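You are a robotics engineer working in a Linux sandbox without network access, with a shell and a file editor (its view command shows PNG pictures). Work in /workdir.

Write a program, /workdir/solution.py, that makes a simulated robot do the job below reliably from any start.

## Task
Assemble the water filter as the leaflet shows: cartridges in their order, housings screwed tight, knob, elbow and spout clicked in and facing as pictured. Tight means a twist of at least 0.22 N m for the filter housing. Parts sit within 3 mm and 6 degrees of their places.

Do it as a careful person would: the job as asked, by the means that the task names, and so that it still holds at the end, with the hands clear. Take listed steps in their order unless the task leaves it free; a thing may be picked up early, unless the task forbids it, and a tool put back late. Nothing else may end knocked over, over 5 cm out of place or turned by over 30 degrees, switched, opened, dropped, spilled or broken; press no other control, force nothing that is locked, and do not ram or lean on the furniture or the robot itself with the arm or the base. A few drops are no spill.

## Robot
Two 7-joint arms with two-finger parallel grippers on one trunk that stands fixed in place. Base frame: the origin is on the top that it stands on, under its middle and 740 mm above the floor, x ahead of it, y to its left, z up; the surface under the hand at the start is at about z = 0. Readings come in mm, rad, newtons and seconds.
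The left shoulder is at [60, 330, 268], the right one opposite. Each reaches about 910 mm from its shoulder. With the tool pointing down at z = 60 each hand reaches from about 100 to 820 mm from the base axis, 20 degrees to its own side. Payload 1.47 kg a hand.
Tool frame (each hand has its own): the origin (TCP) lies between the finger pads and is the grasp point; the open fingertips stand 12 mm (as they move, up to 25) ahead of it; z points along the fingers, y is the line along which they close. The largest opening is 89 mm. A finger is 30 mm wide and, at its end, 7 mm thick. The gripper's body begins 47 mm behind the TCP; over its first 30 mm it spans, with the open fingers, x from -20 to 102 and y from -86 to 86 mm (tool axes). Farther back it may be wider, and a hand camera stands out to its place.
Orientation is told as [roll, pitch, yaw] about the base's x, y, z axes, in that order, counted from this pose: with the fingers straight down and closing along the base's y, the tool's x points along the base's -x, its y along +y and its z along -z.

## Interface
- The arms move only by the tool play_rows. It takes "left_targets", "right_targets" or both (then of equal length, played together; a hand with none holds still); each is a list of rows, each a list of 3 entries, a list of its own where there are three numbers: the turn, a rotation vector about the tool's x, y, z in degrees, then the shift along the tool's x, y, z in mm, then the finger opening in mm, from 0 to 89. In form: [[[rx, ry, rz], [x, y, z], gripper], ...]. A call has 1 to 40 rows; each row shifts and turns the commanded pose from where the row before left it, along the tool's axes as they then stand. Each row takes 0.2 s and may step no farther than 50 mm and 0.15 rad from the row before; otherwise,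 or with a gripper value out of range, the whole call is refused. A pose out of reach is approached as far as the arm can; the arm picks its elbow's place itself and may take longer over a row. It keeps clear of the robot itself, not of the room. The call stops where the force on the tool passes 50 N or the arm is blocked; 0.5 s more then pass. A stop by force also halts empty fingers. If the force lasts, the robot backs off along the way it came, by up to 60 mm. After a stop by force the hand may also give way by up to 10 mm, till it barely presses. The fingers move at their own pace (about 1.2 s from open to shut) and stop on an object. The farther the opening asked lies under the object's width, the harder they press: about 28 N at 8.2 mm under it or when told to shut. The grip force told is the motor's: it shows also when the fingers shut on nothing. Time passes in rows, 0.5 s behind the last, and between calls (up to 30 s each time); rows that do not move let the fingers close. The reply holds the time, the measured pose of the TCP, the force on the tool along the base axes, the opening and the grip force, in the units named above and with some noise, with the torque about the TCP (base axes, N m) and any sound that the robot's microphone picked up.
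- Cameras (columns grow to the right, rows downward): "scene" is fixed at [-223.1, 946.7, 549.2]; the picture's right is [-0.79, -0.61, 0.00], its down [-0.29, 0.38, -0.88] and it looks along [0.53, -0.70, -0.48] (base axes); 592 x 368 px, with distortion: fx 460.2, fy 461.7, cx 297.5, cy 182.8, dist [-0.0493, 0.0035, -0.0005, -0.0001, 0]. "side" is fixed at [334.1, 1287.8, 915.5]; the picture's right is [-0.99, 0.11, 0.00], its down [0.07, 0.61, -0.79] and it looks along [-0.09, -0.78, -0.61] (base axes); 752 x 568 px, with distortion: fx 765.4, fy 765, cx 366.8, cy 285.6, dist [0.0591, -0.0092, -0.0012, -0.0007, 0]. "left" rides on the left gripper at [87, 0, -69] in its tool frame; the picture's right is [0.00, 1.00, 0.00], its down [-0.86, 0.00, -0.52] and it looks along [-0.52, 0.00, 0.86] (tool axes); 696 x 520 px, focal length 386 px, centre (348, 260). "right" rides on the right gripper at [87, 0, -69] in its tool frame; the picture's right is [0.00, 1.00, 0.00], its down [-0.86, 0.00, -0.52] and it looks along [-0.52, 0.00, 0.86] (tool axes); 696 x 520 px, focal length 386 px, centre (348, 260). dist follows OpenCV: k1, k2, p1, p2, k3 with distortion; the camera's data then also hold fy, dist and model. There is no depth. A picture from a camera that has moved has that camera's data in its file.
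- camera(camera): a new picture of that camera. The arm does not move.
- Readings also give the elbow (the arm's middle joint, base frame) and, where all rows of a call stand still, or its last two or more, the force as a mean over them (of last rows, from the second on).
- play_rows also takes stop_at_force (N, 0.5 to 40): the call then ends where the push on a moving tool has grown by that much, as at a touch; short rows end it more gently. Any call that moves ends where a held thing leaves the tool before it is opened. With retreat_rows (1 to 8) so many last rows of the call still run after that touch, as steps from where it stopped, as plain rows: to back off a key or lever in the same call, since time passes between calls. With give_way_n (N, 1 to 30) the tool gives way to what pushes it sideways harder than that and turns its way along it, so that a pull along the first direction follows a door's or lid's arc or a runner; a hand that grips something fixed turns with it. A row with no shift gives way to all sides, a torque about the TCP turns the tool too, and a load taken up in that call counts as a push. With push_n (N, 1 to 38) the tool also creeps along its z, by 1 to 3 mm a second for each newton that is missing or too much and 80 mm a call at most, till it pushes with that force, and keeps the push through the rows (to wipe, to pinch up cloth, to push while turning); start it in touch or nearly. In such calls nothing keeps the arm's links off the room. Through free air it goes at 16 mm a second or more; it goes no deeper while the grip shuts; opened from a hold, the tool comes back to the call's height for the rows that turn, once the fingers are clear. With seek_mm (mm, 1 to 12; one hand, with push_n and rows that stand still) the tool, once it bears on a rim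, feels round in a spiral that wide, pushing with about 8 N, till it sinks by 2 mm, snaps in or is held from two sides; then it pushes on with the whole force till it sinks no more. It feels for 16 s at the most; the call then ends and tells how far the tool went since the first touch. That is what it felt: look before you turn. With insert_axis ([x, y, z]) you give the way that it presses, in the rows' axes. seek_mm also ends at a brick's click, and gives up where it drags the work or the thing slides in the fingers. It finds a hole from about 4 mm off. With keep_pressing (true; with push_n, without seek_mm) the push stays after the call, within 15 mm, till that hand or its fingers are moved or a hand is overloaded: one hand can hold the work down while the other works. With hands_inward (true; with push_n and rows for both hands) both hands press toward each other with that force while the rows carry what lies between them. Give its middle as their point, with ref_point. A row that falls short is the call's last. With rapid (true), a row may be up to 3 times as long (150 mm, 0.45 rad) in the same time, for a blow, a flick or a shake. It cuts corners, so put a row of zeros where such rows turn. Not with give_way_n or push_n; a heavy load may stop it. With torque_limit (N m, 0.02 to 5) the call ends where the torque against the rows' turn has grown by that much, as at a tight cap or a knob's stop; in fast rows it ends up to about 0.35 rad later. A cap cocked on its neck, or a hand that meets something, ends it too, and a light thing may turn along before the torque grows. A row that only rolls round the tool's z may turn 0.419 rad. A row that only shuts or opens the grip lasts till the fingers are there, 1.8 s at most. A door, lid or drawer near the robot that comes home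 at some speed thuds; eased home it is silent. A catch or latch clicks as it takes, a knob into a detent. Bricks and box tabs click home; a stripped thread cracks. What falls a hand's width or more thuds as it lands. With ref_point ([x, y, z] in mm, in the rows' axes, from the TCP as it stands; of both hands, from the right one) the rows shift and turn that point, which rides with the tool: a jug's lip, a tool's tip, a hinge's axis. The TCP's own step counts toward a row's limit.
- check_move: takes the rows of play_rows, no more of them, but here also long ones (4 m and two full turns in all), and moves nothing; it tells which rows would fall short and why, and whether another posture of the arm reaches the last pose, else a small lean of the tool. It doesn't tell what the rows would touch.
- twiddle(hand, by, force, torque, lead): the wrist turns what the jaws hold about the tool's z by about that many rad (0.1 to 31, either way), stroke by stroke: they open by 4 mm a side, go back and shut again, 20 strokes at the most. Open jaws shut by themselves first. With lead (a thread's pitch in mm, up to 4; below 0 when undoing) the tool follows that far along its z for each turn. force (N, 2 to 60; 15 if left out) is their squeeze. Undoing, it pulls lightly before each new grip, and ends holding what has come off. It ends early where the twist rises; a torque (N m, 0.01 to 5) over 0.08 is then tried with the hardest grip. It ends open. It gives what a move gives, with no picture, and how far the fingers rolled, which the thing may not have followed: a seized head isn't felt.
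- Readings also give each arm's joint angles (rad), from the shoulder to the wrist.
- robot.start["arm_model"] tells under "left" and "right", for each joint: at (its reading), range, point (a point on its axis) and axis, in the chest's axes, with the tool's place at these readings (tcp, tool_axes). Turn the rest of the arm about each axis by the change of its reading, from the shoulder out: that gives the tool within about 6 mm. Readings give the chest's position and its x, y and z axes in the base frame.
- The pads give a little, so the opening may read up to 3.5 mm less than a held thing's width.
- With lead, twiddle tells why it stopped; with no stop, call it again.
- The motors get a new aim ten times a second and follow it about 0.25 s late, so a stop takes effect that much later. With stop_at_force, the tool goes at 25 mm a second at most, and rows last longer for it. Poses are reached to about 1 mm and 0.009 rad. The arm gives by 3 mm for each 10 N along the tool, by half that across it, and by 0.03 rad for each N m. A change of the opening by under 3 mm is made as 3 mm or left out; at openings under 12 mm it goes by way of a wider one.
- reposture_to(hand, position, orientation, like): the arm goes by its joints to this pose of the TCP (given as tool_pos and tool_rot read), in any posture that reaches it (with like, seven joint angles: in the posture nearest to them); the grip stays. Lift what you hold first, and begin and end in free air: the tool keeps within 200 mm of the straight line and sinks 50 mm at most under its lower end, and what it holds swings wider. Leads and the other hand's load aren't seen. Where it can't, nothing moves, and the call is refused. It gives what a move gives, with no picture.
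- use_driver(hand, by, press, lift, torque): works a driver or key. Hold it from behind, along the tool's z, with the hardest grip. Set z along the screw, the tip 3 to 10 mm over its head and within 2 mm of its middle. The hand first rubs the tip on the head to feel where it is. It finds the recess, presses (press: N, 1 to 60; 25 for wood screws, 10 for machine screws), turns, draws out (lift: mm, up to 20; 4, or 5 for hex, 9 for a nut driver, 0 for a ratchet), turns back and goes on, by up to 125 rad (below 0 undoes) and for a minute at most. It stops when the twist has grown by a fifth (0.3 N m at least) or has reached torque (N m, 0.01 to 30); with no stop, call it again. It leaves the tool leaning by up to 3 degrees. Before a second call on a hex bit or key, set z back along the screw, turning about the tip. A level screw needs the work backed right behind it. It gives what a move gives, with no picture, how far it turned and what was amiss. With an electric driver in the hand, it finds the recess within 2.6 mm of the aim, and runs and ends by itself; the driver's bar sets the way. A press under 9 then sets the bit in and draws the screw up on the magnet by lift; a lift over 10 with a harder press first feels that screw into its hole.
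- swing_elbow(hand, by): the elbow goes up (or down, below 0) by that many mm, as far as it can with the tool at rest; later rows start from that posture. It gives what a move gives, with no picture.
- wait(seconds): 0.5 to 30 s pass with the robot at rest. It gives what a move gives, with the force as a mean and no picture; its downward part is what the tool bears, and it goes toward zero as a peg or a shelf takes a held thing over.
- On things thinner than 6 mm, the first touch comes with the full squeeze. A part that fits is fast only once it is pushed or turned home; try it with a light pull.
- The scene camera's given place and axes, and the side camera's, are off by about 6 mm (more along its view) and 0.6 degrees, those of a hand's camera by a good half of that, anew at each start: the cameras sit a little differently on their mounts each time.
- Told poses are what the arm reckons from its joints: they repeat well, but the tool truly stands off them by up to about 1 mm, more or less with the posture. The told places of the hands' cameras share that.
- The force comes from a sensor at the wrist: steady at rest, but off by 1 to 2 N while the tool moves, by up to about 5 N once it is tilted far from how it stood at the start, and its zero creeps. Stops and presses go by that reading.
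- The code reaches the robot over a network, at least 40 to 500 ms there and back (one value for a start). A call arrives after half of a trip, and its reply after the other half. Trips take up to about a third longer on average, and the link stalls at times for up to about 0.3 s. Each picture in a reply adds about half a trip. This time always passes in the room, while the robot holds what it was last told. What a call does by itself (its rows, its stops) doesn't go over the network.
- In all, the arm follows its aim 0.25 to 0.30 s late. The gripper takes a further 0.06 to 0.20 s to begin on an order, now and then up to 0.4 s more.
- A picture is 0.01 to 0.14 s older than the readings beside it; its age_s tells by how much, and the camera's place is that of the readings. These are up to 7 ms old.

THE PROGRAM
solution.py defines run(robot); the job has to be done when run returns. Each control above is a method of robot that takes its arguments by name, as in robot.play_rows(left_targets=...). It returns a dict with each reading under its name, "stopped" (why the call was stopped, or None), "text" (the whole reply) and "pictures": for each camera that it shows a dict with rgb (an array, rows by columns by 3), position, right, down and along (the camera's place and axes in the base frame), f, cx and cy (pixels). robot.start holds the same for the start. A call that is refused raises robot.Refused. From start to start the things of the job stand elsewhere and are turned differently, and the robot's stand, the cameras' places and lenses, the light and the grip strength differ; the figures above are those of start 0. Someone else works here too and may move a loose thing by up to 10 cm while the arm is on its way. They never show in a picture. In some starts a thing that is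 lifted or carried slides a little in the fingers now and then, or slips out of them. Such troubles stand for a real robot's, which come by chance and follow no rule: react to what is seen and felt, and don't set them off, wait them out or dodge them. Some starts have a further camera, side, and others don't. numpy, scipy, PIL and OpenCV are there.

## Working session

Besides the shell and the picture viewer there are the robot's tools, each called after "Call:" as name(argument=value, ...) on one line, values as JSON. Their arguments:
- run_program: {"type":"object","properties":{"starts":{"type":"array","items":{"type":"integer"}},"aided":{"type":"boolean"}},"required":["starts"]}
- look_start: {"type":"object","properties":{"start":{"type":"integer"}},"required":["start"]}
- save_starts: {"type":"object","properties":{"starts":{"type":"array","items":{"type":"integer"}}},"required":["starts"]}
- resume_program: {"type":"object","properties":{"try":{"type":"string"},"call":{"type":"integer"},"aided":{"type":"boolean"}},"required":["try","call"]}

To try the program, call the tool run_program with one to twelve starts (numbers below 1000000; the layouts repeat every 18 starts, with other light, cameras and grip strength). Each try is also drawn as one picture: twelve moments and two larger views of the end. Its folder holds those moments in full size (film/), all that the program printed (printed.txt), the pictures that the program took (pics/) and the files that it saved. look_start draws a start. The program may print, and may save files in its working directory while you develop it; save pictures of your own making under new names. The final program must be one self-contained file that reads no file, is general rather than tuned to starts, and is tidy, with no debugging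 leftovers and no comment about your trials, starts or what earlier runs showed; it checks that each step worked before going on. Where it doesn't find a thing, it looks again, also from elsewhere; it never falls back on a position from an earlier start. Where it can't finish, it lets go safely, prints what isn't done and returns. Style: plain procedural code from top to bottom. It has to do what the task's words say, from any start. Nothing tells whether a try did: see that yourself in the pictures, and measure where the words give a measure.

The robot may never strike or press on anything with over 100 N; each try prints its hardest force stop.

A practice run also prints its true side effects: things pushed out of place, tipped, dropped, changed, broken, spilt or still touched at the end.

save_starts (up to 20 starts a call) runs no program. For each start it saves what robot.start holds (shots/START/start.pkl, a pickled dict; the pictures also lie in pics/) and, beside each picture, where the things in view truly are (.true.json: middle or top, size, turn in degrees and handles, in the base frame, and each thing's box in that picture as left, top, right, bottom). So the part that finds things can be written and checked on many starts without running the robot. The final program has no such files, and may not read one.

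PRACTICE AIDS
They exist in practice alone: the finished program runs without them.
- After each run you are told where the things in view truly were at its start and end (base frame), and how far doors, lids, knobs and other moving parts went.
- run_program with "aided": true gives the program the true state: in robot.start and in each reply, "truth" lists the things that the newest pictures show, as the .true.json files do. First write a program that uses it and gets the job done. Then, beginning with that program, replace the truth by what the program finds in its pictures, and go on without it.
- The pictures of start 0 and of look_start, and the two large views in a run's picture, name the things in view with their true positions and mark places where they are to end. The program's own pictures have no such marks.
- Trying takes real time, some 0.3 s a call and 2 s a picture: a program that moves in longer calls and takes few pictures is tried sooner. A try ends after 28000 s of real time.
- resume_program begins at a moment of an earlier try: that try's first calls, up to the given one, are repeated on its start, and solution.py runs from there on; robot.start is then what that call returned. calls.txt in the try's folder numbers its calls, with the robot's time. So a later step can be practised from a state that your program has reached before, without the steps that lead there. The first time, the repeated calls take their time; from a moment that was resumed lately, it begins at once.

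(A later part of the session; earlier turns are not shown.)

Call:
run_program(starts=[186,187,188,189,190,191,193,194,195,196])

```text
start 186: the program ran to its end; ended at 1723 s after 1171 calls; force stops 0; side effects: none; picture: runs/043_start186/film.png
truly, at the start (base frame, mm): filter base middle [322.0, 6.0, 29.0], turned -93.0 degrees; sealing ring middle [156.0, 373.0, 13.0], turned 84.0 degrees; sediment cartridge middle [40.0, 162.0, 43.0], turned -22.0 degrees; cartridge cap middle [429.0, 325.0, 6.0], turned 21.0 degrees; sealing ring middle [239.0, 364.0, 13.0], turned 84.0 degrees; carbon cartridge middle [401.0, 460.0, 43.0], turned 155.0 degrees; cartridge cap middle [195.0, 230.0, 6.0], turned 51.0 degrees; sealing ring middle [321.0, 355.0, 13.0], turned 84.0 degrees; mineral cartridge middle [468.0, 175.0, 43.0], turned 99.0 degrees; cartridge cap middle [485.0, 60.0, 6.0], turned 27.0 degrees; drip cup middle [101.0, -70.0, 10.0], turned 43.0 degrees; filter housing middle [539.0, -237.0, 26.0], turned 88.0 degrees; filter housing middle [170.0, 104.0, 26.0], turned -98.0 degrees; filter housing middle [480.0, -49.0, 26.0], turned -86.0 degrees; filter spout middle [359.0, -282.0, 88.0], turned -98.0 degrees; inlet elbow middle [181.0, -88.0, 8.0], turned -26.0 degrees
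truly, at the end (base frame, mm): filter base middle [322.0, 6.0, 29.0], turned -93.0 degrees; sealing ring middle [335.0, -71.0, 46.0], turned 144.0 degrees; sediment cartridge middle [40.0, 162.0, 43.0], turned -22.0 degrees; cartridge cap middle [429.0, 325.0, 6.0], turned 21.0 degrees; sealing ring middle [343.0, 22.0, 34.0], turned -109.0 degrees; carbon cartridge middle [401.0, 460.0, 43.0], turned 155.0 degrees; cartridge cap middle [195.0, 230.0, 6.0], turned 51.0 degrees; sealing ring middle [347.0, 104.0, 34.0], turned 8.0 degrees; mineral cartridge middle [468.0, 175.0, 43.0], turned 99.0 degrees; cartridge cap middle [485.0, 60.0, 6.0], turned 27.0 degrees; drip cup middle [101.0, -70.0, 10.0], turned 43.0 degrees; filter housing middle [539.0, -237.0, 26.0], turned 88.0 degrees; filter housing middle [170.0, 104.0, 26.0], turned -98.0 degrees; filter housing middle [480.0, -49.0, 26.0], turned -86.0 degrees; filter spout middle [359.0, -282.0, 88.0], turned -98.0 degrees; inlet elbow middle [181.0, -88.0, 8.0], turned -26.0 degrees
the left hand was stopped: stopped in row 2 (left hand): the held thing left the tool; the commanded pose is now the measured one
the ring slipped out of the left hand
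the ring is not where it was
the ring is not where it was
the ring is not where it was
the fingers did not close on the ring
the ring is not where it was
the ring is not where it was
the ring is not where it was
the ring is not where it was
the fingers did not close on the ring
Not in place: ring, white cartridge, black cartridge, orange cartridge, cap, cap, cap, housing, housing, housing, knob, cup, elbow, spout

start 187: the program ran to its end; ended at 1681 s after 725 calls; force stops 0; side effects: none; picture: runs/043_start187/film.png
truly, at the start (base frame, mm): filter base middle [295.0, 345.0, 29.0], turned -90.0 degrees; sealing ring middle [205.0, 643.0, 13.0], turned 90.0 degrees; sediment cartridge middle [445.0, 729.0, 43.0], turned -179.0 degrees; cartridge cap middle [532.0, 674.0, 6.0], turned -86.0 degrees; sealing ring middle [288.0, 642.0, 13.0], turned 90.0 degrees; carbon cartridge middle [109.0, 670.0, 43.0], turned -136.0 degrees; cartridge cap middle [181.0, 476.0, 6.0], turned -28.0 degrees; sealing ring middle [371.0, 642.0, 13.0], turned 90.0 degrees; mineral cartridge middle [347.0, 756.0, 43.0], turned -53.0 degrees; cartridge cap middle [449.0, 547.0, 6.0], turned 1.0 degrees; drip cup middle [169.0, 185.0, 10.0], turned 87.0 degrees; filter housing middle [128.0, -22.0, 26.0], turned 133.0 degrees; filter housing middle [54.0, 175.0, 26.0], turned 134.0 degrees; filter housing middle [439.0, 396.0, 26.0], turned -31.0 degrees; filter spout middle [388.0, 88.0, 88.0], turned -77.0 degrees; inlet elbow middle [481.0, 123.0, 8.0], turned 45.0 degrees
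truly, at the end (base frame, mm): filter base middle [294.0, 346.0, 29.0], turned -90.0 degrees; sealing ring middle [315.0, 364.0, 34.0], turned 104.0 degrees; sediment cartridge middle [313.0, 445.0, 75.0], turned 152.0 degrees; cartridge cap middle [314.0, 446.0, 117.0], turned -102.0 degrees; sealing ring middle [313.0, 445.0, 34.0], turned 62.0 degrees; carbon cartridge middle [314.0, 364.0, 75.0], turned 149.0 degrees; cartridge cap middle [315.0, 283.0, 117.0], turned -13.0 degrees; sealing ring middle [314.0, 282.0, 34.0], turned 61.0 degrees; mineral cartridge middle [314.0, 282.0, 75.0], turned -128.0 degrees; cartridge cap middle [314.0, 364.0, 117.0], turned -29.0 degrees; drip cup middle [266.0, 208.0, 42.0], turned 49.0 degrees; filter housing middle [314.0, 282.0, 86.0], turned 71.0 degrees; filter housing middle [314.0, 364.0, 86.0], turned 33.0 degrees; filter housing middle [314.0, 446.0, 86.0], turned 74.0 degrees; filter spout middle [300.0, 208.0, 112.0], turned -90.0 degrees; inlet elbow middle [264.0, 507.0, 54.0], turned -90.0 degrees
The water filter is assembled.

start 188: the program ran to its end; ended at 1966 s after 765 calls; force stops 0; side effects: none; picture: runs/043_start188/film.png
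truly, at the start (base frame, mm): filter base middle [304.0, 215.0, 29.0], turned -91.0 degrees; sealing ring middle [149.0, 504.0, 13.0], turned 129.0 degrees; sediment cartridge middle [516.0, 577.0, 43.0], turned -24.0 degrees; cartridge cap middle [362.0, 462.0, 6.0], turned -27.0 degrees; sealing ring middle [213.0, 557.0, 13.0], turned 129.0 degrees; carbon cartridge middle [114.0, 432.0, 43.0], turned 26.0 degrees; cartridge cap middle [435.0, 437.0, 6.0], turned 72.0 degrees; sealing ring middle [278.0, 609.0, 13.0], turned 129.0 degrees; mineral cartridge middle [408.0, 327.0, 43.0], turned -177.0 degrees; cartridge cap middle [186.0, 279.0, 6.0], turned 76.0 degrees; drip cup middle [463.0, 63.0, 10.0], turned 4.0 degrees; filter housing middle [85.0, 114.0, 26.0], turned -92.0 degrees; filter housing middle [443.0, 208.0, 26.0], turned -161.0 degrees; filter housing middle [487.0, -71.0, 26.0], turned -55.0 degrees; filter spout middle [371.0, -91.0, 88.0], turned -92.0 degrees; inlet elbow middle [182.0, 130.0, 8.0], turned -60.0 degrees
truly, at the end (base frame, mm): filter base middle [302.0, 216.0, 29.0], turned -90.0 degrees; sealing ring middle [322.0, 153.0, 34.0], turned 58.0 degrees; sediment cartridge middle [323.0, 315.0, 75.0], turned -46.0 degrees; cartridge cap middle [322.0, 235.0, 117.0], turned -50.0 degrees; sealing ring middle [322.0, 234.0, 34.0], turned 100.0 degrees; carbon cartridge middle [322.0, 235.0, 75.0], turned 25.0 degrees; cartridge cap middle [323.0, 316.0, 117.0], turned 57.0 degrees; sealing ring middle [322.0, 315.0, 34.0], turned 124.0 degrees; mineral cartridge middle [322.0, 152.0, 75.0], turned 153.0 degrees; cartridge cap middle [322.0, 151.0, 117.0], turned 80.0 degrees; drip cup middle [273.0, 78.0, 42.0], turned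 19.0 degrees; filter housing middle [323.0, 316.0, 86.0], turned -178.0 degrees; filter housing middle [322.0, 234.0, 86.0], turned 56.0 degrees; filter housing middle [322.0, 152.0, 86.0], turned 84.0 degrees; filter spout middle [307.0, 78.0, 112.0], turned -91.0 degrees; inlet elbow middle [274.0, 377.0, 54.0], turned -91.0 degrees
the fingers did not close on the housing
The water filter is assembled.

start 189: the program ran to its end; ended at 1466 s after 657 calls; force stops 0; side effects: none; picture: runs/043_start189/film.png
truly, at the start (base frame, mm): filter base middle [314.0, 139.0, 29.0], turned -87.0 degrees; sealing ring middle [285.0, 482.0, 13.0], turned 81.0 degrees; sediment cartridge middle [434.0, 314.0, 43.0], turned 175.0 degrees; cartridge cap middle [127.0, 247.0, 6.0], turned -166.0 degrees; sealing ring middle [367.0, 469.0, 13.0], turned 81.0 degrees; carbon cartridge middle [485.0, 288.0, 43.0], turned -86.0 degrees; cartridge cap middle [217.0, 370.0, 6.0], turned 114.0 degrees; sealing ring middle [449.0, 457.0, 13.0], turned 81.0 degrees; mineral cartridge middle [179.0, 571.0, 43.0], turned 58.0 degrees; cartridge cap middle [455.0, 383.0, 6.0], turned -53.0 degrees; drip cup middle [470.0, 18.0, 10.0], turned -164.0 degrees; filter housing middle [277.0, -93.0, 50.0], turned 100.0 degrees; filter housing middle [139.0, -18.0, 26.0], turned 32.0 degrees; filter housing middle [490.0, -120.0, 26.0], turned 6.0 degrees; filter spout middle [363.0, -170.0, 88.0], turned -91.0 degrees; inlet elbow middle [270.0, -237.0, 8.0], turned 91.0 degrees
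truly, at the end (base frame, mm): filter base middle [314.0, 139.0, 29.0], turned -86.0 degrees; sealing ring middle [336.0, 76.0, 34.0], turned -56.0 degrees; sediment cartridge middle [327.0, 239.0, 75.0], turned 164.0 degrees; cartridge cap middle [338.0, 76.0, 117.0], turned -178.0 degrees; sealing ring middle [328.0, 240.0, 34.0], turned 44.0 degrees; carbon cartridge middle [333.0, 157.0, 75.0], turned -8.0 degrees; cartridge cap middle [333.0, 157.0, 117.0], turned 43.0 degrees; sealing ring middle [332.0, 158.0, 34.0], turned 65.0 degrees; mineral cartridge middle [338.0, 76.0, 75.0], turned -29.0 degrees; cartridge cap middle [328.0, 239.0, 117.0], turned -49.0 degrees; drip cup middle [293.0, -1.0, 42.0], turned -145.0 degrees; filter housing middle [327.0, 240.0, 86.0], turned 167.0 degrees; filter housing middle [337.0, 76.0, 87.0], turned -42.0 degrees; filter housing middle [332.0, 158.0, 86.0], turned 56.0 degrees; filter spout middle [328.0, 2.0, 112.0], turned -88.0 degrees; inlet elbow middle [274.0, 297.0, 54.0], turned -87.0 degrees
The water filter is assembled.

start 190: the program ran to its end; ended at 1814 s after 775 calls; force stops 0; side effects: none; picture: runs/043_start190/film.png
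truly, at the start (base frame, mm): filter base middle [312.0, 169.0, 29.0], turned -92.0 degrees; sealing ring middle [281.0, 432.0, 13.0], turned 74.0 degrees; sediment cartridge middle [533.0, 526.0, 43.0], turned -157.0 degrees; cartridge cap middle [458.0, 226.0, 6.0], turned -105.0 degrees; sealing ring middle [361.0, 410.0, 13.0], turned 74.0 degrees; carbon cartridge middle [159.0, 344.0, 43.0], turned -61.0 degrees; cartridge cap middle [116.0, 167.0, 6.0], turned 21.0 degrees; sealing ring middle [441.0, 387.0, 13.0], turned 74.0 degrees; mineral cartridge middle [190.0, 412.0, 43.0], turned 135.0 degrees; cartridge cap middle [151.0, 51.0, 6.0], turned 0.0 degrees; drip cup middle [483.0, -120.0, 10.0], turned 12.0 degrees; filter housing middle [431.0, 86.0, 26.0], turned 76.0 degrees; filter housing middle [572.0, -178.0, 26.0], turned -108.0 degrees; filter housing middle [147.0, -134.0, 26.0], turned 20.0 degrees; filter spout middle [373.0, -177.0, 88.0], turned -90.0 degrees; inlet elbow middle [152.0, 44.0, 19.0], turned -162.0 degrees
truly, at the end (base frame, mm): filter base middle [312.0, 169.0, 29.0], turned -92.0 degrees; sealing ring middle [329.0, 104.0, 34.0], turned -77.0 degrees; sediment cartridge middle [335.0, 269.0, 75.0], turned 111.0 degrees; cartridge cap middle [335.0, 269.0, 117.0], turned 136.0 degrees; sealing ring middle [334.0, 269.0, 34.0], turned 40.0 degrees; carbon cartridge middle [333.0, 186.0, 75.0], turned 167.0 degrees; cartridge cap middle [333.0, 186.0, 117.0], turned 93.0 degrees; sealing ring middle [331.0, 186.0, 34.0], turned 72.0 degrees; mineral cartridge middle [330.0, 105.0, 75.0], turned 136.0 degrees; cartridge cap middle [330.0, 105.0, 117.0], turned 44.0 degrees; drip cup middle [280.0, 32.0, 42.0],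 turned 56.0 degrees; filter housing middle [332.0, 187.0, 86.0], turned -114.0 degrees; filter housing middle [330.0, 105.0, 86.0], turned 30.0 degrees; filter housing middle [334.0, 269.0, 86.0], turned -27.0 degrees; filter spout middle [314.0, 32.0, 112.0], turned -93.0 degrees; inlet elbow middle [286.0, 331.0, 54.0], turned -91.0 degrees
the right hand was stopped: stopped in row 5 (right hand): the held thing left the tool; the commanded pose is now the measured one
the black cartridge slipped out of the right hand
The water filter is assembled.

start 191: the program ran to its end; ended at 1981 s after 832 calls; force stops 0; side effects: none; picture: runs/043_start191/film.png
truly, at the start (base frame, mm): filter base middle [295.0, 95.0, 29.0], turned -90.0 degrees; sealing ring middle [156.0, 435.0, 13.0], turned 53.0 degrees; sediment cartridge middle [413.0, 52.0, 43.0], turned -79.0 degrees; cartridge cap middle [491.0, 324.0, 6.0], turned 115.0 degrees; sealing ring middle [222.0, 385.0, 13.0], turned 53.0 degrees; carbon cartridge middle [382.0, 498.0, 43.0], turned 58.0 degrees; cartridge cap middle [429.0, 239.0, 6.0], turned -56.0 degrees; sealing ring middle [289.0, 335.0, 13.0], turned 53.0 degrees; mineral cartridge middle [178.0, 64.0, 43.0], turned -141.0 degrees; cartridge cap middle [475.0, 170.0, 6.0], turned 120.0 degrees; drip cup middle [139.0, -86.0, 10.0], turned 104.0 degrees; filter housing middle [265.0, -129.0, 26.0], turned -15.0 degrees; filter housing middle [161.0, -11.0, 26.0], turned -8.0 degrees; filter housing middle [450.0, -36.0, 26.0], turned -174.0 degrees; filter spout middle [373.0, -210.0, 88.0], turned -93.0 degrees; inlet elbow middle [336.0, -273.0, 8.0], turned 0.0 degrees
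truly, at the end (base frame, mm): filter base middle [295.0, 96.0, 29.0], turned -90.0 degrees; sealing ring middle [314.0, 114.0, 34.0], turned 162.0 degrees; sediment cartridge middle [315.0, 195.0, 75.0], turned -65.0 degrees; cartridge cap middle [314.0, 113.0, 117.0], turned 41.0 degrees; sealing ring middle [316.0, 32.0, 34.0], turned -105.0 degrees; carbon cartridge middle [315.0, 114.0, 75.0], turned -2.0 degrees; cartridge cap middle [315.0, 195.0, 117.0], turned -70.0 degrees; sealing ring middle [313.0, 197.0, 34.0], turned 1.0 degrees; mineral cartridge middle [315.0, 31.0, 75.0], turned -141.0 degrees; cartridge cap middle [315.0, 31.0, 117.0], turned 42.0 degrees; drip cup middle [268.0, -43.0, 42.0], turned 29.0 degrees; filter housing middle [315.0, 32.0, 86.0], turned 50.0 degrees; filter housing middle [315.0, 114.0, 86.0], turned -49.0 degrees; filter housing middle [315.0, 196.0, 86.0], turned -35.0 degrees; filter spout middle [301.0, -44.0, 112.0], turned -88.0 degrees; inlet elbow middle [265.0, 256.0, 54.0], turned -89.0 degrees
the ring is not home
the ring is not home
the fingers did not close on the cap
The water filter is assembled.

start 193: the program ran to its end; ended at 1881 s after 906 calls; force stops 0; side effects: none; picture: runs/043_start193/film.png
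truly, at the start (base frame, mm): filter base middle [245.0, 95.0, 29.0], turned -90.0 degrees; sealing ring middle [161.0, 383.0, 13.0], turned 101.0 degrees; sediment cartridge middle [65.0, 112.0, 43.0], turned 18.0 degrees; cartridge cap middle [414.0, 385.0, 6.0], turned 102.0 degrees; sealing ring middle [242.0, 398.0, 13.0], turned 101.0 degrees; carbon cartridge middle [355.0, 0.0, 43.0], turned 152.0 degrees; cartridge cap middle [387.0, 315.0, 6.0], turned -128.0 degrees; sealing ring middle [324.0, 414.0, 13.0], turned 101.0 degrees; mineral cartridge middle [449.0, 225.0, 43.0], turned 32.0 degrees; cartridge cap middle [375.0, -93.0, 6.0], turned 45.0 degrees; drip cup middle [124.0, -25.0, 10.0], turned 159.0 degrees; filter housing middle [61.0, -168.0, 26.0], turned -145.0 degrees; filter housing middle [414.0, 107.0, 26.0], turned -92.0 degrees; filter housing middle [413.0, -158.0, 26.0], turned -110.0 degrees; filter spout middle [293.0, -177.0, 88.0], turned -93.0 degrees; inlet elbow middle [410.0, 20.0, 8.0], turned -35.0 degrees
truly, at the end (base frame, mm): filter base middle [245.0, 94.0, 29.0], turned -90.0 degrees; sealing ring middle [265.0, 29.0, 34.0], turned 150.0 degrees; sediment cartridge middle [265.0, 194.0, 75.0], turned 62.0 degrees; cartridge cap middle [264.0, 112.0, 117.0], turned 57.0 degrees; sealing ring middle [265.0, 112.0, 34.0], turned 39.0 degrees; carbon cartridge middle [265.0, 112.0, 75.0], turned 167.0 degrees; cartridge cap middle [265.0, 194.0, 117.0], turned -143.0 degrees; sealing ring middle [266.0, 193.0, 34.0], turned 95.0 degrees; mineral cartridge middle [265.0, 30.0, 75.0], turned -14.0 degrees; cartridge cap middle [264.0, 31.0, 117.0], turned 164.0 degrees; drip cup middle [216.0, -43.0, 42.0], turned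 19.0 degrees; filter housing middle [264.0, 30.0, 86.0], turned 122.0 degrees; filter housing middle [265.0, 194.0, 86.0], turned 61.0 degrees; filter housing middle [265.0, 112.0, 86.0], turned -161.0 degrees; filter spout middle [250.0, -44.0, 112.0], turned -90.0 degrees; inlet elbow middle [215.0, 255.0, 54.0], turned -90.0 degrees
the fingers did not close on the ring
the fingers did not close on the ring
the fingers did not close on the ring
the fingers did not close on the ring
the fingers did not close on the ring
the fingers did not close on the ring
the fingers did not close on the ring
the fingers did not close on the ring
The water filter is assembled.

start 194: the program ran to its end; ended at 1541 s after 701 calls; force stops 0; side effects: none; picture: runs/043_start194/film.png
truly, at the start (base frame, mm): filter base middle [295.0, -5.0, 29.0], turned -90.0 degrees; sealing ring middle [259.0, 283.0, 13.0], turned 92.0 degrees; sediment cartridge middle [406.0, 137.0, 43.0], turned -138.0 degrees; cartridge cap middle [359.0, 437.0, 6.0], turned -75.0 degrees; sealing ring middle [341.0, 285.0, 13.0], turned 92.0 degrees; carbon cartridge middle [155.0, -37.0, 43.0], turned 38.0 degrees; cartridge cap middle [439.0, 77.0, 6.0], turned 100.0 degrees; sealing ring middle [424.0, 288.0, 13.0], turned 92.0 degrees; mineral cartridge middle [98.0, 29.0, 43.0], turned -138.0 degrees; cartridge cap middle [431.0, 196.0, 6.0], turned 86.0 degrees; drip cup middle [475.0, -183.0, 10.0], turned 137.0 degrees; filter housing middle [243.0, -238.0, 26.0], turned 10.0 degrees; filter housing middle [463.0, -62.0, 26.0], turned 98.0 degrees; filter housing middle [380.0, -232.0, 26.0], turned 66.0 degrees; filter spout middle [351.0, -353.0, 88.0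], turned -91.0 degrees; inlet elbow middle [512.0, -275.0, 8.0], turned -24.0 degrees
truly, at the end (base frame, mm): filter base middle [294.0, -5.0, 29.0], turned -90.0 degrees; sealing ring middle [313.0, 96.0, 34.0], turned -32.0 degrees; sediment cartridge middle [315.0, 95.0, 75.0], turned -153.0 degrees; cartridge cap middle [314.0, 13.0, 117.0], turned -150.0 degrees; sealing ring middle [313.0, 12.0, 34.0], turned 22.0 degrees; carbon cartridge middle [314.0, 13.0, 75.0], turned 53.0 degrees; cartridge cap middle [313.0, -69.0, 117.0], turned 69.0 degrees; sealing ring middle [314.0, -68.0, 34.0], turned 0.0 degrees; mineral cartridge middle [313.0, -68.0, 75.0], turned -77.0 degrees; cartridge cap middle [315.0, 95.0, 117.0], turned 71.0 degrees; drip cup middle [267.0, -142.0, 42.0], turned -164.0 degrees; filter housing middle [314.0, 13.0, 86.0], turned -43.0 degrees; filter housing middle [314.0, 95.0, 86.0], turned 94.0 degrees; filter housing middle [314.0, -69.0, 86.0], turned -31.0 degrees; filter spout middle [300.0, -143.0, 112.0], turned -89.0 degrees; inlet elbow middle [264.0, 156.0, 54.0], turned -90.0 degrees
The water filter is assembled.

start 195: the program ran to its end; ended at 1800 s after 757 calls; force stops 0; side effects: none; picture: runs/043_start195/film.png
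truly, at the start (base frame, mm): filter base middle [287.0, 335.0, 29.0], turned -92.0 degrees; sealing ring middle [262.0, 654.0, 13.0], turned 85.0 degrees; sediment cartridge middle [140.0, 626.0, 43.0], turned 71.0 degrees; cartridge cap middle [116.0, 510.0, 6.0], turned -78.0 degrees; sealing ring middle [345.0, 646.0, 13.0], turned 85.0 degrees; carbon cartridge middle [444.0, 562.0, 43.0], turned -29.0 degrees; cartridge cap middle [321.0, 734.0, 6.0], turned 135.0 degrees; sealing ring middle [427.0, 639.0, 13.0], turned 85.0 degrees; mineral cartridge middle [143.0, 407.0, 43.0], turned -22.0 degrees; cartridge cap middle [454.0, 189.0, 6.0], turned -119.0 degrees; drip cup middle [402.0, 419.0, 10.0], turned 67.0 degrees; filter housing middle [446.0, 303.0, 26.0], turned 104.0 degrees; filter housing middle [46.0, 144.0, 26.0], turned -180.0 degrees; filter housing middle [548.0, 50.0, 26.0], turned 166.0 degrees; filter spout middle [394.0, 86.0, 88.0], turned -79.0 degrees; inlet elbow middle [548.0, -25.0, 8.0], turned -161.0 degrees
truly, at the end (base frame, mm): filter base middle [287.0, 335.0, 29.0], turned -91.0 degrees; sealing ring middle [305.0, 271.0, 34.0], turned 27.0 degrees; sediment cartridge middle [310.0, 434.0, 75.0], turned 25.0 degrees; cartridge cap middle [305.0, 270.0, 117.0], turned -110.0 degrees; sealing ring middle [306.0, 353.0, 34.0], turned 102.0 degrees; carbon cartridge middle [307.0, 352.0, 75.0], turned -56.0 degrees; cartridge cap middle [307.0, 353.0, 117.0], turned 74.0 degrees; sealing ring middle [309.0, 433.0, 34.0], turned 73.0 degrees; mineral cartridge middle [305.0, 270.0, 75.0], turned -10.0 degrees; cartridge cap middle [310.0, 435.0, 117.0], turned -119.0 degrees; drip cup middle [255.0, 197.0, 42.0],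 turned -83.0 degrees; filter housing middle [309.0, 434.0, 86.0], turned 91.0 degrees; filter housing middle [307.0, 352.0, 86.0], turned -176.0 degrees; filter housing middle [305.0, 271.0, 86.0], turned -97.0 degrees; filter spout middle [289.0, 197.0, 112.0], turned -92.0 degrees; inlet elbow middle [261.0, 496.0, 54.0], turned -93.0 degrees
the left hand was stopped: stopped in row 6 (left hand): the held thing left the tool; the commanded pose is now the measured one
the housing slipped out of the left hand
The water filter is assembled.

start 196: the program ran to its end; ended at 1607 s after 758 calls; force stops 0; side effects: none; picture: runs/043_start196/film.png
truly, at the start (base frame, mm): filter base middle [259.0, -6.0, 29.0], turned -91.0 degrees; sealing ring middle [189.0, 343.0, 13.0], turned 85.0 degrees; sediment cartridge middle [42.0, 220.0, 43.0], turned 166.0 degrees; cartridge cap middle [116.0, 59.0, 6.0], turned 113.0 degrees; sealing ring middle [271.0, 335.0, 13.0], turned 85.0 degrees; carbon cartridge middle [413.0, 113.0, 43.0], turned 171.0 degrees; cartridge cap middle [375.0, 228.0, 6.0], turned 142.0 degrees; sealing ring middle [354.0, 328.0, 13.0], turned 85.0 degrees; mineral cartridge middle [373.0, -62.0, 43.0], turned -27.0 degrees; cartridge cap middle [110.0, 142.0, 6.0], turned 126.0 degrees; drip cup middle [309.0, -258.0, 10.0], turned -166.0 degrees; filter housing middle [226.0, -282.0, 26.0], turned 104.0 degrees; filter housing middle [127.0, -64.0, 26.0], turned -55.0 degrees; filter housing middle [424.0, -238.0, 26.0], turned -63.0 degrees; filter spout middle [415.0, -347.0, 88.0], turned -84.0 degrees; inlet elbow middle [95.0, -231.0, 8.0], turned 35.0 degrees
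truly, at the end (base frame, mm): filter base middle [258.0, -6.0, 29.0], turned -91.0 degrees; sealing ring middle [276.0, -71.0, 34.0], turned -120.0 degrees; sediment cartridge middle [280.0, 93.0, 75.0], turned 86.0 degrees; cartridge cap middle [278.0, -70.0, 117.0], turned 143.0 degrees; sealing ring middle [278.0, 11.0, 34.0], turned -147.0 degrees; carbon cartridge middle [278.0, 11.0, 75.0], turned 155.0 degrees; cartridge cap middle [280.0, 93.0, 117.0], turned 112.0 degrees; sealing ring middle [279.0, 93.0, 34.0], turned 42.0 degrees; mineral cartridge middle [278.0, -70.0, 75.0], turned -43.0 degrees; cartridge cap middle [278.0, 11.0, 117.0], turned 19.0 degrees; drip cup middle [228.0, -144.0, 42.0], turned -166.0 degrees; filter housing middle [280.0, 94.0, 86.0], turned 69.0 degrees; filter housing middle [278.0, 12.0, 86.0], turned 81.0 degrees; filter housing middle [277.0, -70.0, 86.0], turned 107.0 degrees; filter spout middle [262.0, -145.0, 112.0], turned -90.0 degrees; inlet elbow middle [231.0, 155.0, 54.0], turned -90.0 degrees
the ring has moved
The water filter is assembled.
```

View /workdir/runs/043_start186/film.png

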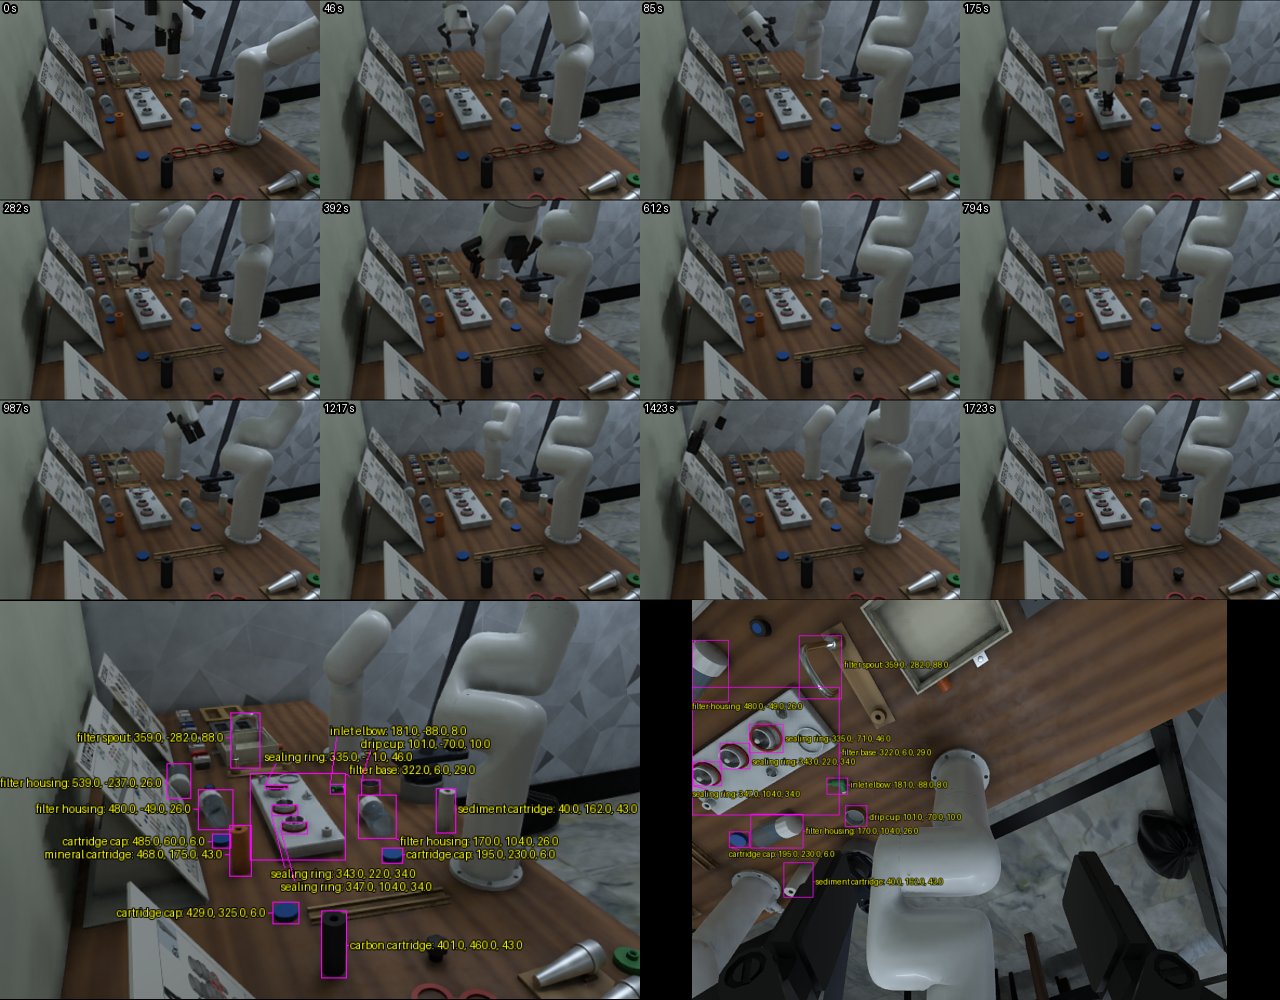

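```bash
cd /workdir && cat src/g_find.py
```

```text
# ---------------------------------------------------------------- finding things by their paint

# Each paint under white light: the ends of a line in (log red/green, log blue/green), how far from that line
# it may lie, and the range of its log brightness (0 is white plastic in full light).
PAINTS = {
    "table": ((0.21, -0.12), (0.38, -0.41), 0.075, -1.65, -0.3),
    "red": ((0.7, -0.12), (1.5, -0.16), 0.14, -3, 1),
    "orange": ((0.52, -0.48), (0.72, -0.9), 0.08, -3, 1),
    "green": ((-0.3, -0.26), (-1.1, -0.72), 0.14, -3, 1),
    "blue": ((-0.2, 0.33), (-0.8, 0.65), 0.15, -3, 1),
    "clear": ((-0.17, 0.13), (0.06, -0.04), 0.06, -1.8, 1),
    "white": ((0, 0), (0.05, -0.09), 0.06, -1.15, 2),
    "black": ((0, 0.03), (0.08, -0.08), 0.1, -5, -1.1),
    "glossy": ((0, 0.03), (0.3, -0.3), 0.13, -5, -1.35),
    "metal": ((0, 0), (0.1, -0.13), 0.07, -1.6, 2),
    "chrome": ((0, 0), (0.14, -0.18), 0.07, -1.6, 2)}
TABLE_TINT = np.array([0.33, -0.31, -1.0], np.float32)


def tints(view):
    red, green, blue = cv2.split(np.log(cv2.GaussianBlur(view["rgb"].astype(np.float32), (0, 0), 0.8) + 4))
    return np.dstack([red - green, blue - green, (red + green + blue) / 3])


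def balance(views):
    """Takes each camera's colour cast from the wood of the table."""
    for hand in {view["hand"] for view in views}:
        seen = np.vstack([tints(view)[::4, ::4].reshape(-1, 3) for view in views if view["hand"] == hand])
        bot["cast"][hand] = np.median(seen[(seen[:, 0] > 0.1) & (seen[:, 0] - seen[:, 1] > 0.25)], 0) - TABLE_TINT
    for view in views:
        for known in [*PAINTS, "wood"]:
            view.pop(known, None)


def paint_map(view, paint):
    """How well each pixel fits this paint, from 0 to 255."""
    if paint not in view:
        a, b, tolerance, darkest, brightest = PAINTS[paint]
        tint = tints(view) - bot["cast"][view["hand"]]
        off, line = tint[..., :2] - np.float32(a), np.float32(b) - np.float32(a)
        off -= np.clip(off @ line / (line @ line), 0, 1)[..., None] * line
        chroma = np.clip(1.5 - np.hypot(off[..., 0], off[..., 1]) / tolerance, 0, 1)
        light = np.clip(0.5 + 4 * np.minimum(tint[..., 2] - darkest, brightest - tint[..., 2]), 0, 1)
        view[paint] = (255 * chroma * light).astype(np.uint8)
    return view[paint]


def paint_share(views, solids, T, others=()):
    """How well the pictures show the paints of the solids in this pose, from 0 to 1."""
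    solids, shares = placed(solids, T), []
    for paint in {solid[3] for solid in solids} - {None}:
        points = np.vstack([inner_points(solid) for solid in solids if solid[3] == paint])
        covers = [solid for solid in solids if solid[3] not in (paint, None)] + list(others)
        for view in views:
            local = apply(inverse(camera_pose(view)), points)
            shown = (sample(clear_of_robot(view), pixels(view, local), 0) > 0) & (local[:, 2] > 20)
            shown &= ~hidden(camera_pose(view)[:3, 3], points, covers)
            shares += list(sample(paint_map(view, paint), pixels(view, local[shown]), 0) / 255)
    return sum(shares) / max(len(shares), 6)


def level_image(view, image, height, corner, shape, cell):
    """The picture laid onto a grid of cells at this height."""
    eye = camera_pose(view)
    if height > eye[2, 3] - 30:
        return np.zeros(shape, image.dtype)
    to_camera = eye[:3, :3].T @ np.c_[cell * Y, cell * X, [corner[0] + cell / 2, corner[1] + cell / 2, height] - eye[:3, 3]]
    lens = np.array([[view["f"], 0, view["centre"][0]], [0, view["f"], view["centre"][1]], [0, 0, 1]])
    return cv2.warpPerspective(image, lens @ to_camera, tuple(shape[::-1]), flags=cv2.INTER_LINEAR | cv2.WARP_INVERSE_MAP)


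def template(kind, rest):
    """Points on a resting part, and others just round it that must not show its paint: (pose, points, paints, weights)."""
    low, high = bounds(placed(SHAPES[kind], pose(rest)))
    T = pose(rest, -np.r_[(low + high)[:2] / 2, low[2]])
    solids = [solid for solid in placed(SHAPES[kind], T) if solid[3]]
    step = 5.0 if kind == "base" else 1.5
    grid = lattice(bounds(solids)[0] - [7 * step, 7 * step, 0], bounds(solids)[1] + [7 * step, 7 * step, 0], step)
    owner = np.zeros(grid.shape[:3], int)
    for number, solid in enumerate(solids, 1):
        owner[distance_to(grid.reshape(-1, 3), [solid]).reshape(owner.shape) < 0.2] = number
    top = owner.shape[2] - 1 - (owner[..., ::-1] > 0).argmax(2)
    away, (i, j) = ndimage.distance_transform_edt(~owner.any(2), return_indices=True)
    heights = grid[i, j, top[i, j], 2]
    points = np.dstack([grid[..., 0, :2], ndimage.grey_closing(heights, 31) if kind == "cup" else heights]).reshape(-1, 3)
    paints = np.array([solid[3] for solid in solids])[owner[i, j, top[i, j]] - 1].ravel()
    inside, beside = away.ravel() == 0, (away.ravel() > 2) & (away.ravel() < 6)
    chosen = []
    for paint in sorted(set(paints)):
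        own = inside & (paints == paint)
        off = ndimage.distance_transform_edt(~own.reshape(away.shape)).ravel()
        for zone, sign in ((own, 1), (beside & (off < off[beside].min() + 4), -1)):
            pool = np.random.default_rng(0).permutation(np.flatnonzero(zone))[:36]
            chosen += [(points[k], paint, sign * np.sqrt(own.sum()) / len(pool)) for k in pool]
    points, paints, weights = map(np.array, zip(*chosen))
    return T, points, paints, weights / np.maximum(weights, 0).sum()


def overlaps(kind, T, solids):
    points = np.vstack([inner_points(solid) for solid in placed(SHAPES[kind], T)])
    return (distance_to(points, solids) < -1).mean() > 0.08


def proposals(views, kind, ways, low, high, floors, known, count):
    """For each way of resting, the poses in a rectangle and apart from the known solids where the template fits best."""
    cell, border = (5.0, 44) if kind == "base" else (2.5, 40)
    size = np.ceil((np.array(high) - low) / cell).astype(int)
    grid = (np.array(low) - border * cell, tuple(size + 2 * border), cell)
    counts, shares, found, least = {}, {}, [], 1.3 if len(views) > 4 else 1

    def share(paint, height):
        if height not in counts:
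            counts[height] = sum(level_image(view, clear_of_robot(view), height, *grid).astype(np.float32) for view in views)
        if (paint, height) not in shares:
            total = sum(level_image(view, paint_map(view, paint) * clear_of_robot(view), height, *grid).astype(np.float32)
                        for view in views)
            shares[paint, height] = (total / 255 / np.maximum(counts[height], least)) ** (1.5 if paint == "chrome" else 3)
        return shares[paint, height]

    for rest in ways:
        if (kind, rest.tobytes()) not in world["templates"]:
            world["templates"][kind, rest.tobytes()] = template(kind, rest)
        T, points, paints, weights = world["templates"][kind, rest.tobytes()]
        yaws = range(0, 180, {"base": 4, "spout": 7}.get(kind, 12)) if kind in FACING or abs(rest[2, 2]) < 0.5 else [0]
        peaks = []
        for floor in floors:
            best, best_yaw = np.full(size, -1.0, np.float32), np.zeros(size)
            for yaw in yaws:
                score = np.zeros(size, np.float32)
                steps = np.round(points @ spin(Z, yaw).T / cell).astype(int) + border
                for (i, j, _), z, paint, weight in zip(steps, points[:, 2], paints, weights):
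                    score += np.float32(weight) * share(paint, 4 * round((z + floor) / 4))[i:i + size[0], j:j + size[1]]
                best_yaw[score > best] = yaw
                np.maximum(best, score, out=best)
            peaks += [(best[i, j], best_yaw[i, j], [*(low + (np.array([i, j]) + 0.5) * cell), floor])
                      for i, j in np.argwhere((best == ndimage.maximum_filter(best, 9)) & (best > 0.12))]
        poses = (pose(spin(Z, yaw), place) @ T for _, yaw, place in sorted(peaks, reverse=True)[:60])
        found += islice((T for T in poses if not overlaps(kind, T, known)), count)
    return found


def thin_lines(views, corner, shape, cell):
    """How well the pictures agree on something thin and bright in each cell of a box over the table."""
    thin = [cv2.morphologyEx(paint_map(view, "chrome"), cv2.MORPH_TOPHAT, np.ones((29, 29))) for view in views]
    total, seen = np.zeros((2, *shape), np.float32)
    for level, (view, image) in product(range(1, shape[2]), zip(views, thin)):
        grid = (corner[2] + (level + 0.5) * cell, corner[:2], shape[:2], cell)
        total[..., level] += level_image(view, image * clear_of_robot(view), *grid)
        seen[..., level] += level_image(view, clear_of_robot(view), *grid)
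    return (total / 255 / np.maximum(seen, 3.5)) ** 2


def leaning_spouts(views, low, high, known):
    """Poses, the best first, in which the spout's tube runs along a thin, bright line that was not there at first.

    Lines within other things do not count, and those far from the rectangle's middle count less.
    """
    cell, chance, corner = 3.0, np.random.default_rng(0), np.r_[low - 60, -3]
    box = (corner, (*np.ceil((high + 60 - corner[:2]) / cell).astype(int), 64), cell)
    lines = np.maximum(0, thin_lines(views, *box) - 1.5 * ndimage.maximum_filter(thin_lines(world["first views"], *box), 3))
    spots = corner[:2] + cell * (np.dstack(np.indices(lines.shape[:2])) + 0.5)
    lines *= cell * np.arange(64) > sample(world["heights"].T, (spots - MAP_CORNER) / FIELD_CELL - 0.5, 0)[..., None] - 25
    lines /= 1 + 2 * (((spots - (low + high) / 2) / (high - low)) ** 2).sum(2, keepdims=True)
    tube = np.vstack([np.arange(3, 118, 9)[:, None] * Z, SPOUT_BEND[1:]]) - 75 * Z

    def merits(volume, turns, places):
        cells = ((places[..., None, :] + tube @ np.swapaxes(turns, -1, -2) - corner) / cell).astype(int)
        return volume[tuple(np.moveaxis(np.clip(cells, 0, np.array(volume.shape) - 1), -1, 0))].mean(-1)

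    peaks = np.argwhere((lines == ndimage.maximum_filter(lines, 3)) & (lines > 0.05))
    peaks = corner + (peaks[np.argsort(-lines[tuple(peaks.T)])[:3000]] + 0.5) * cell
    if not len(peaks):
        return []
    any_turn, thick, turns, places = Rotation.random(6000, chance).as_matrix(), ndimage.maximum_filter(lines, 4), [], []
    for peak, on_tube in product(peaks[np.argsort(distance_to(peaks, known) < 4, kind="stable")[:300]], tube[[8, 17]]):
        turns.append(any_turn[merits(thick, any_turn, peak - any_turn @ on_tube).argmax()])
        places.append(peak - turns[-1] @ on_tube)
    turns, places = np.array(turns), np.array(places)
    for spread in np.geomspace(8, 1, 30):
        steps = chance.normal(0, spread, (40, 6)) * (np.arange(40) > 0)[:, None]
        turns, places = Rotation.from_rotvec(steps[:, 3:] / 60).as_matrix()[:, None] @ turns, places + steps[:, None, :3] / 2
        best = merits(lines, turns, places).argmax(0), np.arange(places.shape[1])
        turns, places = turns[best], places[best]
    found = []
    for k in np.argsort(-merits(lines, turns, places)):
        T = pose(turns[k], places[k]) @ pose(None, -75 * Z)
        new = all(abs(apply(T - other, SPOUT_BEND)).max() > 8 for other in found)
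        if new and lowest("spout", T) < 70 and sum(not apart("spout", T, other) for other in found) < 3:
            found.append(T)
    return found


def views_of(views, point, count=6):
    """The views that show this point, the nearest first."""
    local = [apply(inverse(camera_pose(view)), [point]) for view in views]
    shown = [(np.linalg.norm(p), k) for k, p in enumerate(local)
             if p[0, 2] > 20 and sample(clear_of_robot(views[k]), pixels(views[k], p), 0)[0]]
    return [views[k] for _, k in sorted(shown)[:count]]


def confirm(views, kind, T, spread, others=(), about=None, widths=(5, 3, 1.5, 0.8, 0.5)):
    """Fits a part to the pictures from this pose on. Gives the pose, how sure it is (0 to 1) and how much was seen."""
    T, borne = fit_pose(views, SHAPES[kind], T, spread, widths, others, about)
    painted = paint_share(views, SHAPES[kind], T, others) / (0.4 if kind in ("spout", "cup") else 0.75)
    return T, borne.sum() / max(len(borne), 30) * min(1, painted), len(borne) / len(views)


def confirm_facing(views, kind, T, spread, others, **options):
    """The same for a part that, if it stands in a socket, may also have turned. A spout shows that by its bend."""
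    def facing(fit):
        return confirm(views, "bend", fit[0], [0.1] * 6, others, widths=[0.5]) if kind == "spout" else fit

    fit = confirm(views, kind, T, spread, others, **options)
    _, sure, seen = facing(fit)
    if kind not in FACING or T[2, 2] < 0.9 or sure > 0.6:
        return fit
    turned = [confirm(views, kind, T @ pose(spin(Z, yaw)), spread, others, **options) for yaw in range(8, 360, 8)]
    best, (_, surer, _) = max(zip(turned, map(facing, turned)),
                              key=lambda both: (both[1][1] - 0.25) * np.sqrt(min(both[1][2], seen + 10)))
    return best if surer > sure + (0.12 if kind == "spout" else 0.15) else fit


def apart(kind, T, other):
    return np.linalg.norm(apply(T - other, middle(kind))[:2]) > (45 if kind == "spout" else 22)


def sightings(views, kind, ways, low, high, floors, known, count):
    """The places in a rectangle where the pictures show such a part apart from the known solids, as (sureness, pose).

    A knob looks much the same however it lies, so it is tried on its side at every yaw. A spout may lean in any way.
    """
    spread = [3, 3, 0.5, 1, 1, 5] if len(floors) == 1 else [3, 3, 3, 8, 8, 8]
    fitted, found = [], []

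    def try_poses(poses):
        near = views_of(views, apply(poses[0], middle(kind)))
        close = [solid for solid in known if np.linalg.norm((solid[0] - poses[0])[:2, 3]) < 150 + solid[1].max()]
        for start in poses if near else ():
            fit, sure, seen = confirm(near, kind, start, spread, close)
            fitted.append((fit, sure * (0.8 if len(near) == 1 and len(views) > 4 else 1), seen))
            if sure < (0.25 if kind == "spout" else 0.1):
                break
        fitted.sort(key=lambda fit: (0.25 - fit[1]) * fit[2])

    for T in proposals(views, kind, ways, low, high, floors, known + world["fixed"], count + (12 if len(floors) == 1 else 5)):
        try_poses(turned_round(T, T[:3, 3], (0, -4, 4) if kind == "spout" else [0]))
    for T, _, _ in fitted[:3] if kind == "knob" and len(floors) > 1 else ():
        starts = resting_at(kind, ROLLED, apply(T, middle(kind))[:2])
        try_poses([shifted(start, max(0, lowest(kind, T) - 2) * Z) for start in starts])
    for T in leaning_spouts(views, low, high, known + world["fixed"])[:16] if kind == "spout" and len(floors) > 1 else ():
        try_poses([T])
    for T, sure, _ in fitted:
        if sure > 0.3 and all(apart(kind, T, other) for _, other in found):
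            found.append((sure, T))
    return sorted(found, key=lambda sighting: -sighting[0])


def find(views, kind, low, high, known, count, like=None):
    """Up to so many sightings of a part: resting like this pose or, failing that, in any way and also on other things."""
    found = []
    if like is not None:
        ways = [rest for rest in rests(kind) if any(abs(rest[2, 2] - T[2, 2]) < 0.6 for T in like)]
        found = sightings(views, kind, ways, low, high, [bounds(placed(SHAPES[kind], like[0]))[0][2]], known, count)[:count]
    if len(found) < count or found[-1][0] < 0.52:
        for sure, T in sightings(views, kind, rests(kind), low, high, [0, 11, PLATE], known, count):
            rivals = [k for k, (_, other) in enumerate(found) if not apart(kind, T, other)]
            if all(sure > found[k][0] + 0.1 for k in rivals):
                found = [sighting for k, sighting in enumerate(found) if k not in rivals] + [(sure - 0.1 * bool(like), T)]
    return sorted((sighting for sighting in found if sighting[0] > 0.3), key=lambda sighting: -sighting[0])[:count]


def as_laid_out(kind):
    """The poses, bar place and yaw, in which such parts are laid out for the job."""
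    if kind == "elbow":
        return [pose(spin(X, 90), 8.5 * Z)]
    return [pose(None, {"ring": 11, "spout": 10}.get(kind, 0) * Z)] + [pose(ROLLED)] * (kind == "housing")


def calibrate(hand, views, base):
    """Finds how a hand's camera sits on its mount, from pictures of the base. Gives the base's pose and how sure it is."""
    views = views_of([view for view in views if view["hand"] == hand], apply(base, [0, 0, PLATE]), 9)

    def poses_for(values):
        T = base @ small_move([*values[6:8], 0, 0, 0, values[8]])
        return [inverse(shifted(view["told"], off) @ small_move(values[:6])) @ T
                for view, off in zip(views, values[9:].reshape(-1, 3))]

    spread = np.r_[5, 5, 5, 0.5, 0.5, 0.5, 10, 10, 3, np.full(3 * len(views), 0.3)]
    values, borne = fit_edges(views, SHAPES["base"], poses_for, spread, (14, 10, 6, 4, 3, 2, 1.5, 1))
    bot["mount"][hand] = small_move(values[:6])
    return base @ small_move([*values[6:8], 0, 0, 0, values[8]]), borne.mean()


def free_of_things(views, height):
    """The map's cells at this height through which a picture shows the table's wood."""
    for view in views:
        if "wood" not in view:
            view["wood"] = (cv2.GaussianBlur(paint_map(view, "table"), (0, 0), 2.5) > 170) * clear_of_robot(view)
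    return sum(level_image(view, view["wood"], height, MAP_CORNER, MAP_SHAPE[:2], FIELD_CELL) for view in views) > 0


def map_table(views):
    """Keeps the arms within the table as far as it has been seen, for it may end at a wall. Gives its near edge."""
    table = ndimage.binary_opening(free_of_things(views, 0), np.ones((3, 3)))
    low, high = np.percentile(map_cells()[table], [0.2, 99.8], axis=0)
    world["walls"] = np.array([np.minimum(world["walls"][0], low), np.maximum(world["walls"][1], high)])
    return low[0]


def heights_in(views):
    """How high things may stand on the table, going by where the pictures show its wood."""
    free = np.dstack([free_of_things(views, level * FIELD_CELL + 1) for level in range(MAP_SHAPE[2])])
    return np.where(free.any(2), free.argmax(2), MAP_SHAPE[2]) * FIELD_CELL


def map_clutter(views):
    """Maps the other things than the parts."""
    heights = ndimage.grey_closing(np.minimum(heights_in(views), unknown_heights()), (3, 3))
    heights[map_cells()[..., 0] < map_table(views) + 20] = 0
    world["heights"] = heights
    strike_from_clutter(world["fixed"] + [solid for part in world["parts"] for solid in solids_of(part)])


def strike_from_clutter(solids, beside=14, lower_than=np.inf):
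    """Takes from the map what lies so close beside these solids."""
    cells, heights = map_cells().reshape(-1, 2), world["heights"].copy()
    filled = [(T, half, bore and 0, paint) for T, half, bore, paint in solids]
    gaps = np.min([distance_to(np.c_[cells, np.full(len(cells), z)], filled) for z in (10, 25, 45, 90)], 0)
    heights[(gaps.reshape(heights.shape) < beside) & (heights < lower_than)] = 0
    set_heights(ndimage.grey_opening(heights, (2, 2)))
```

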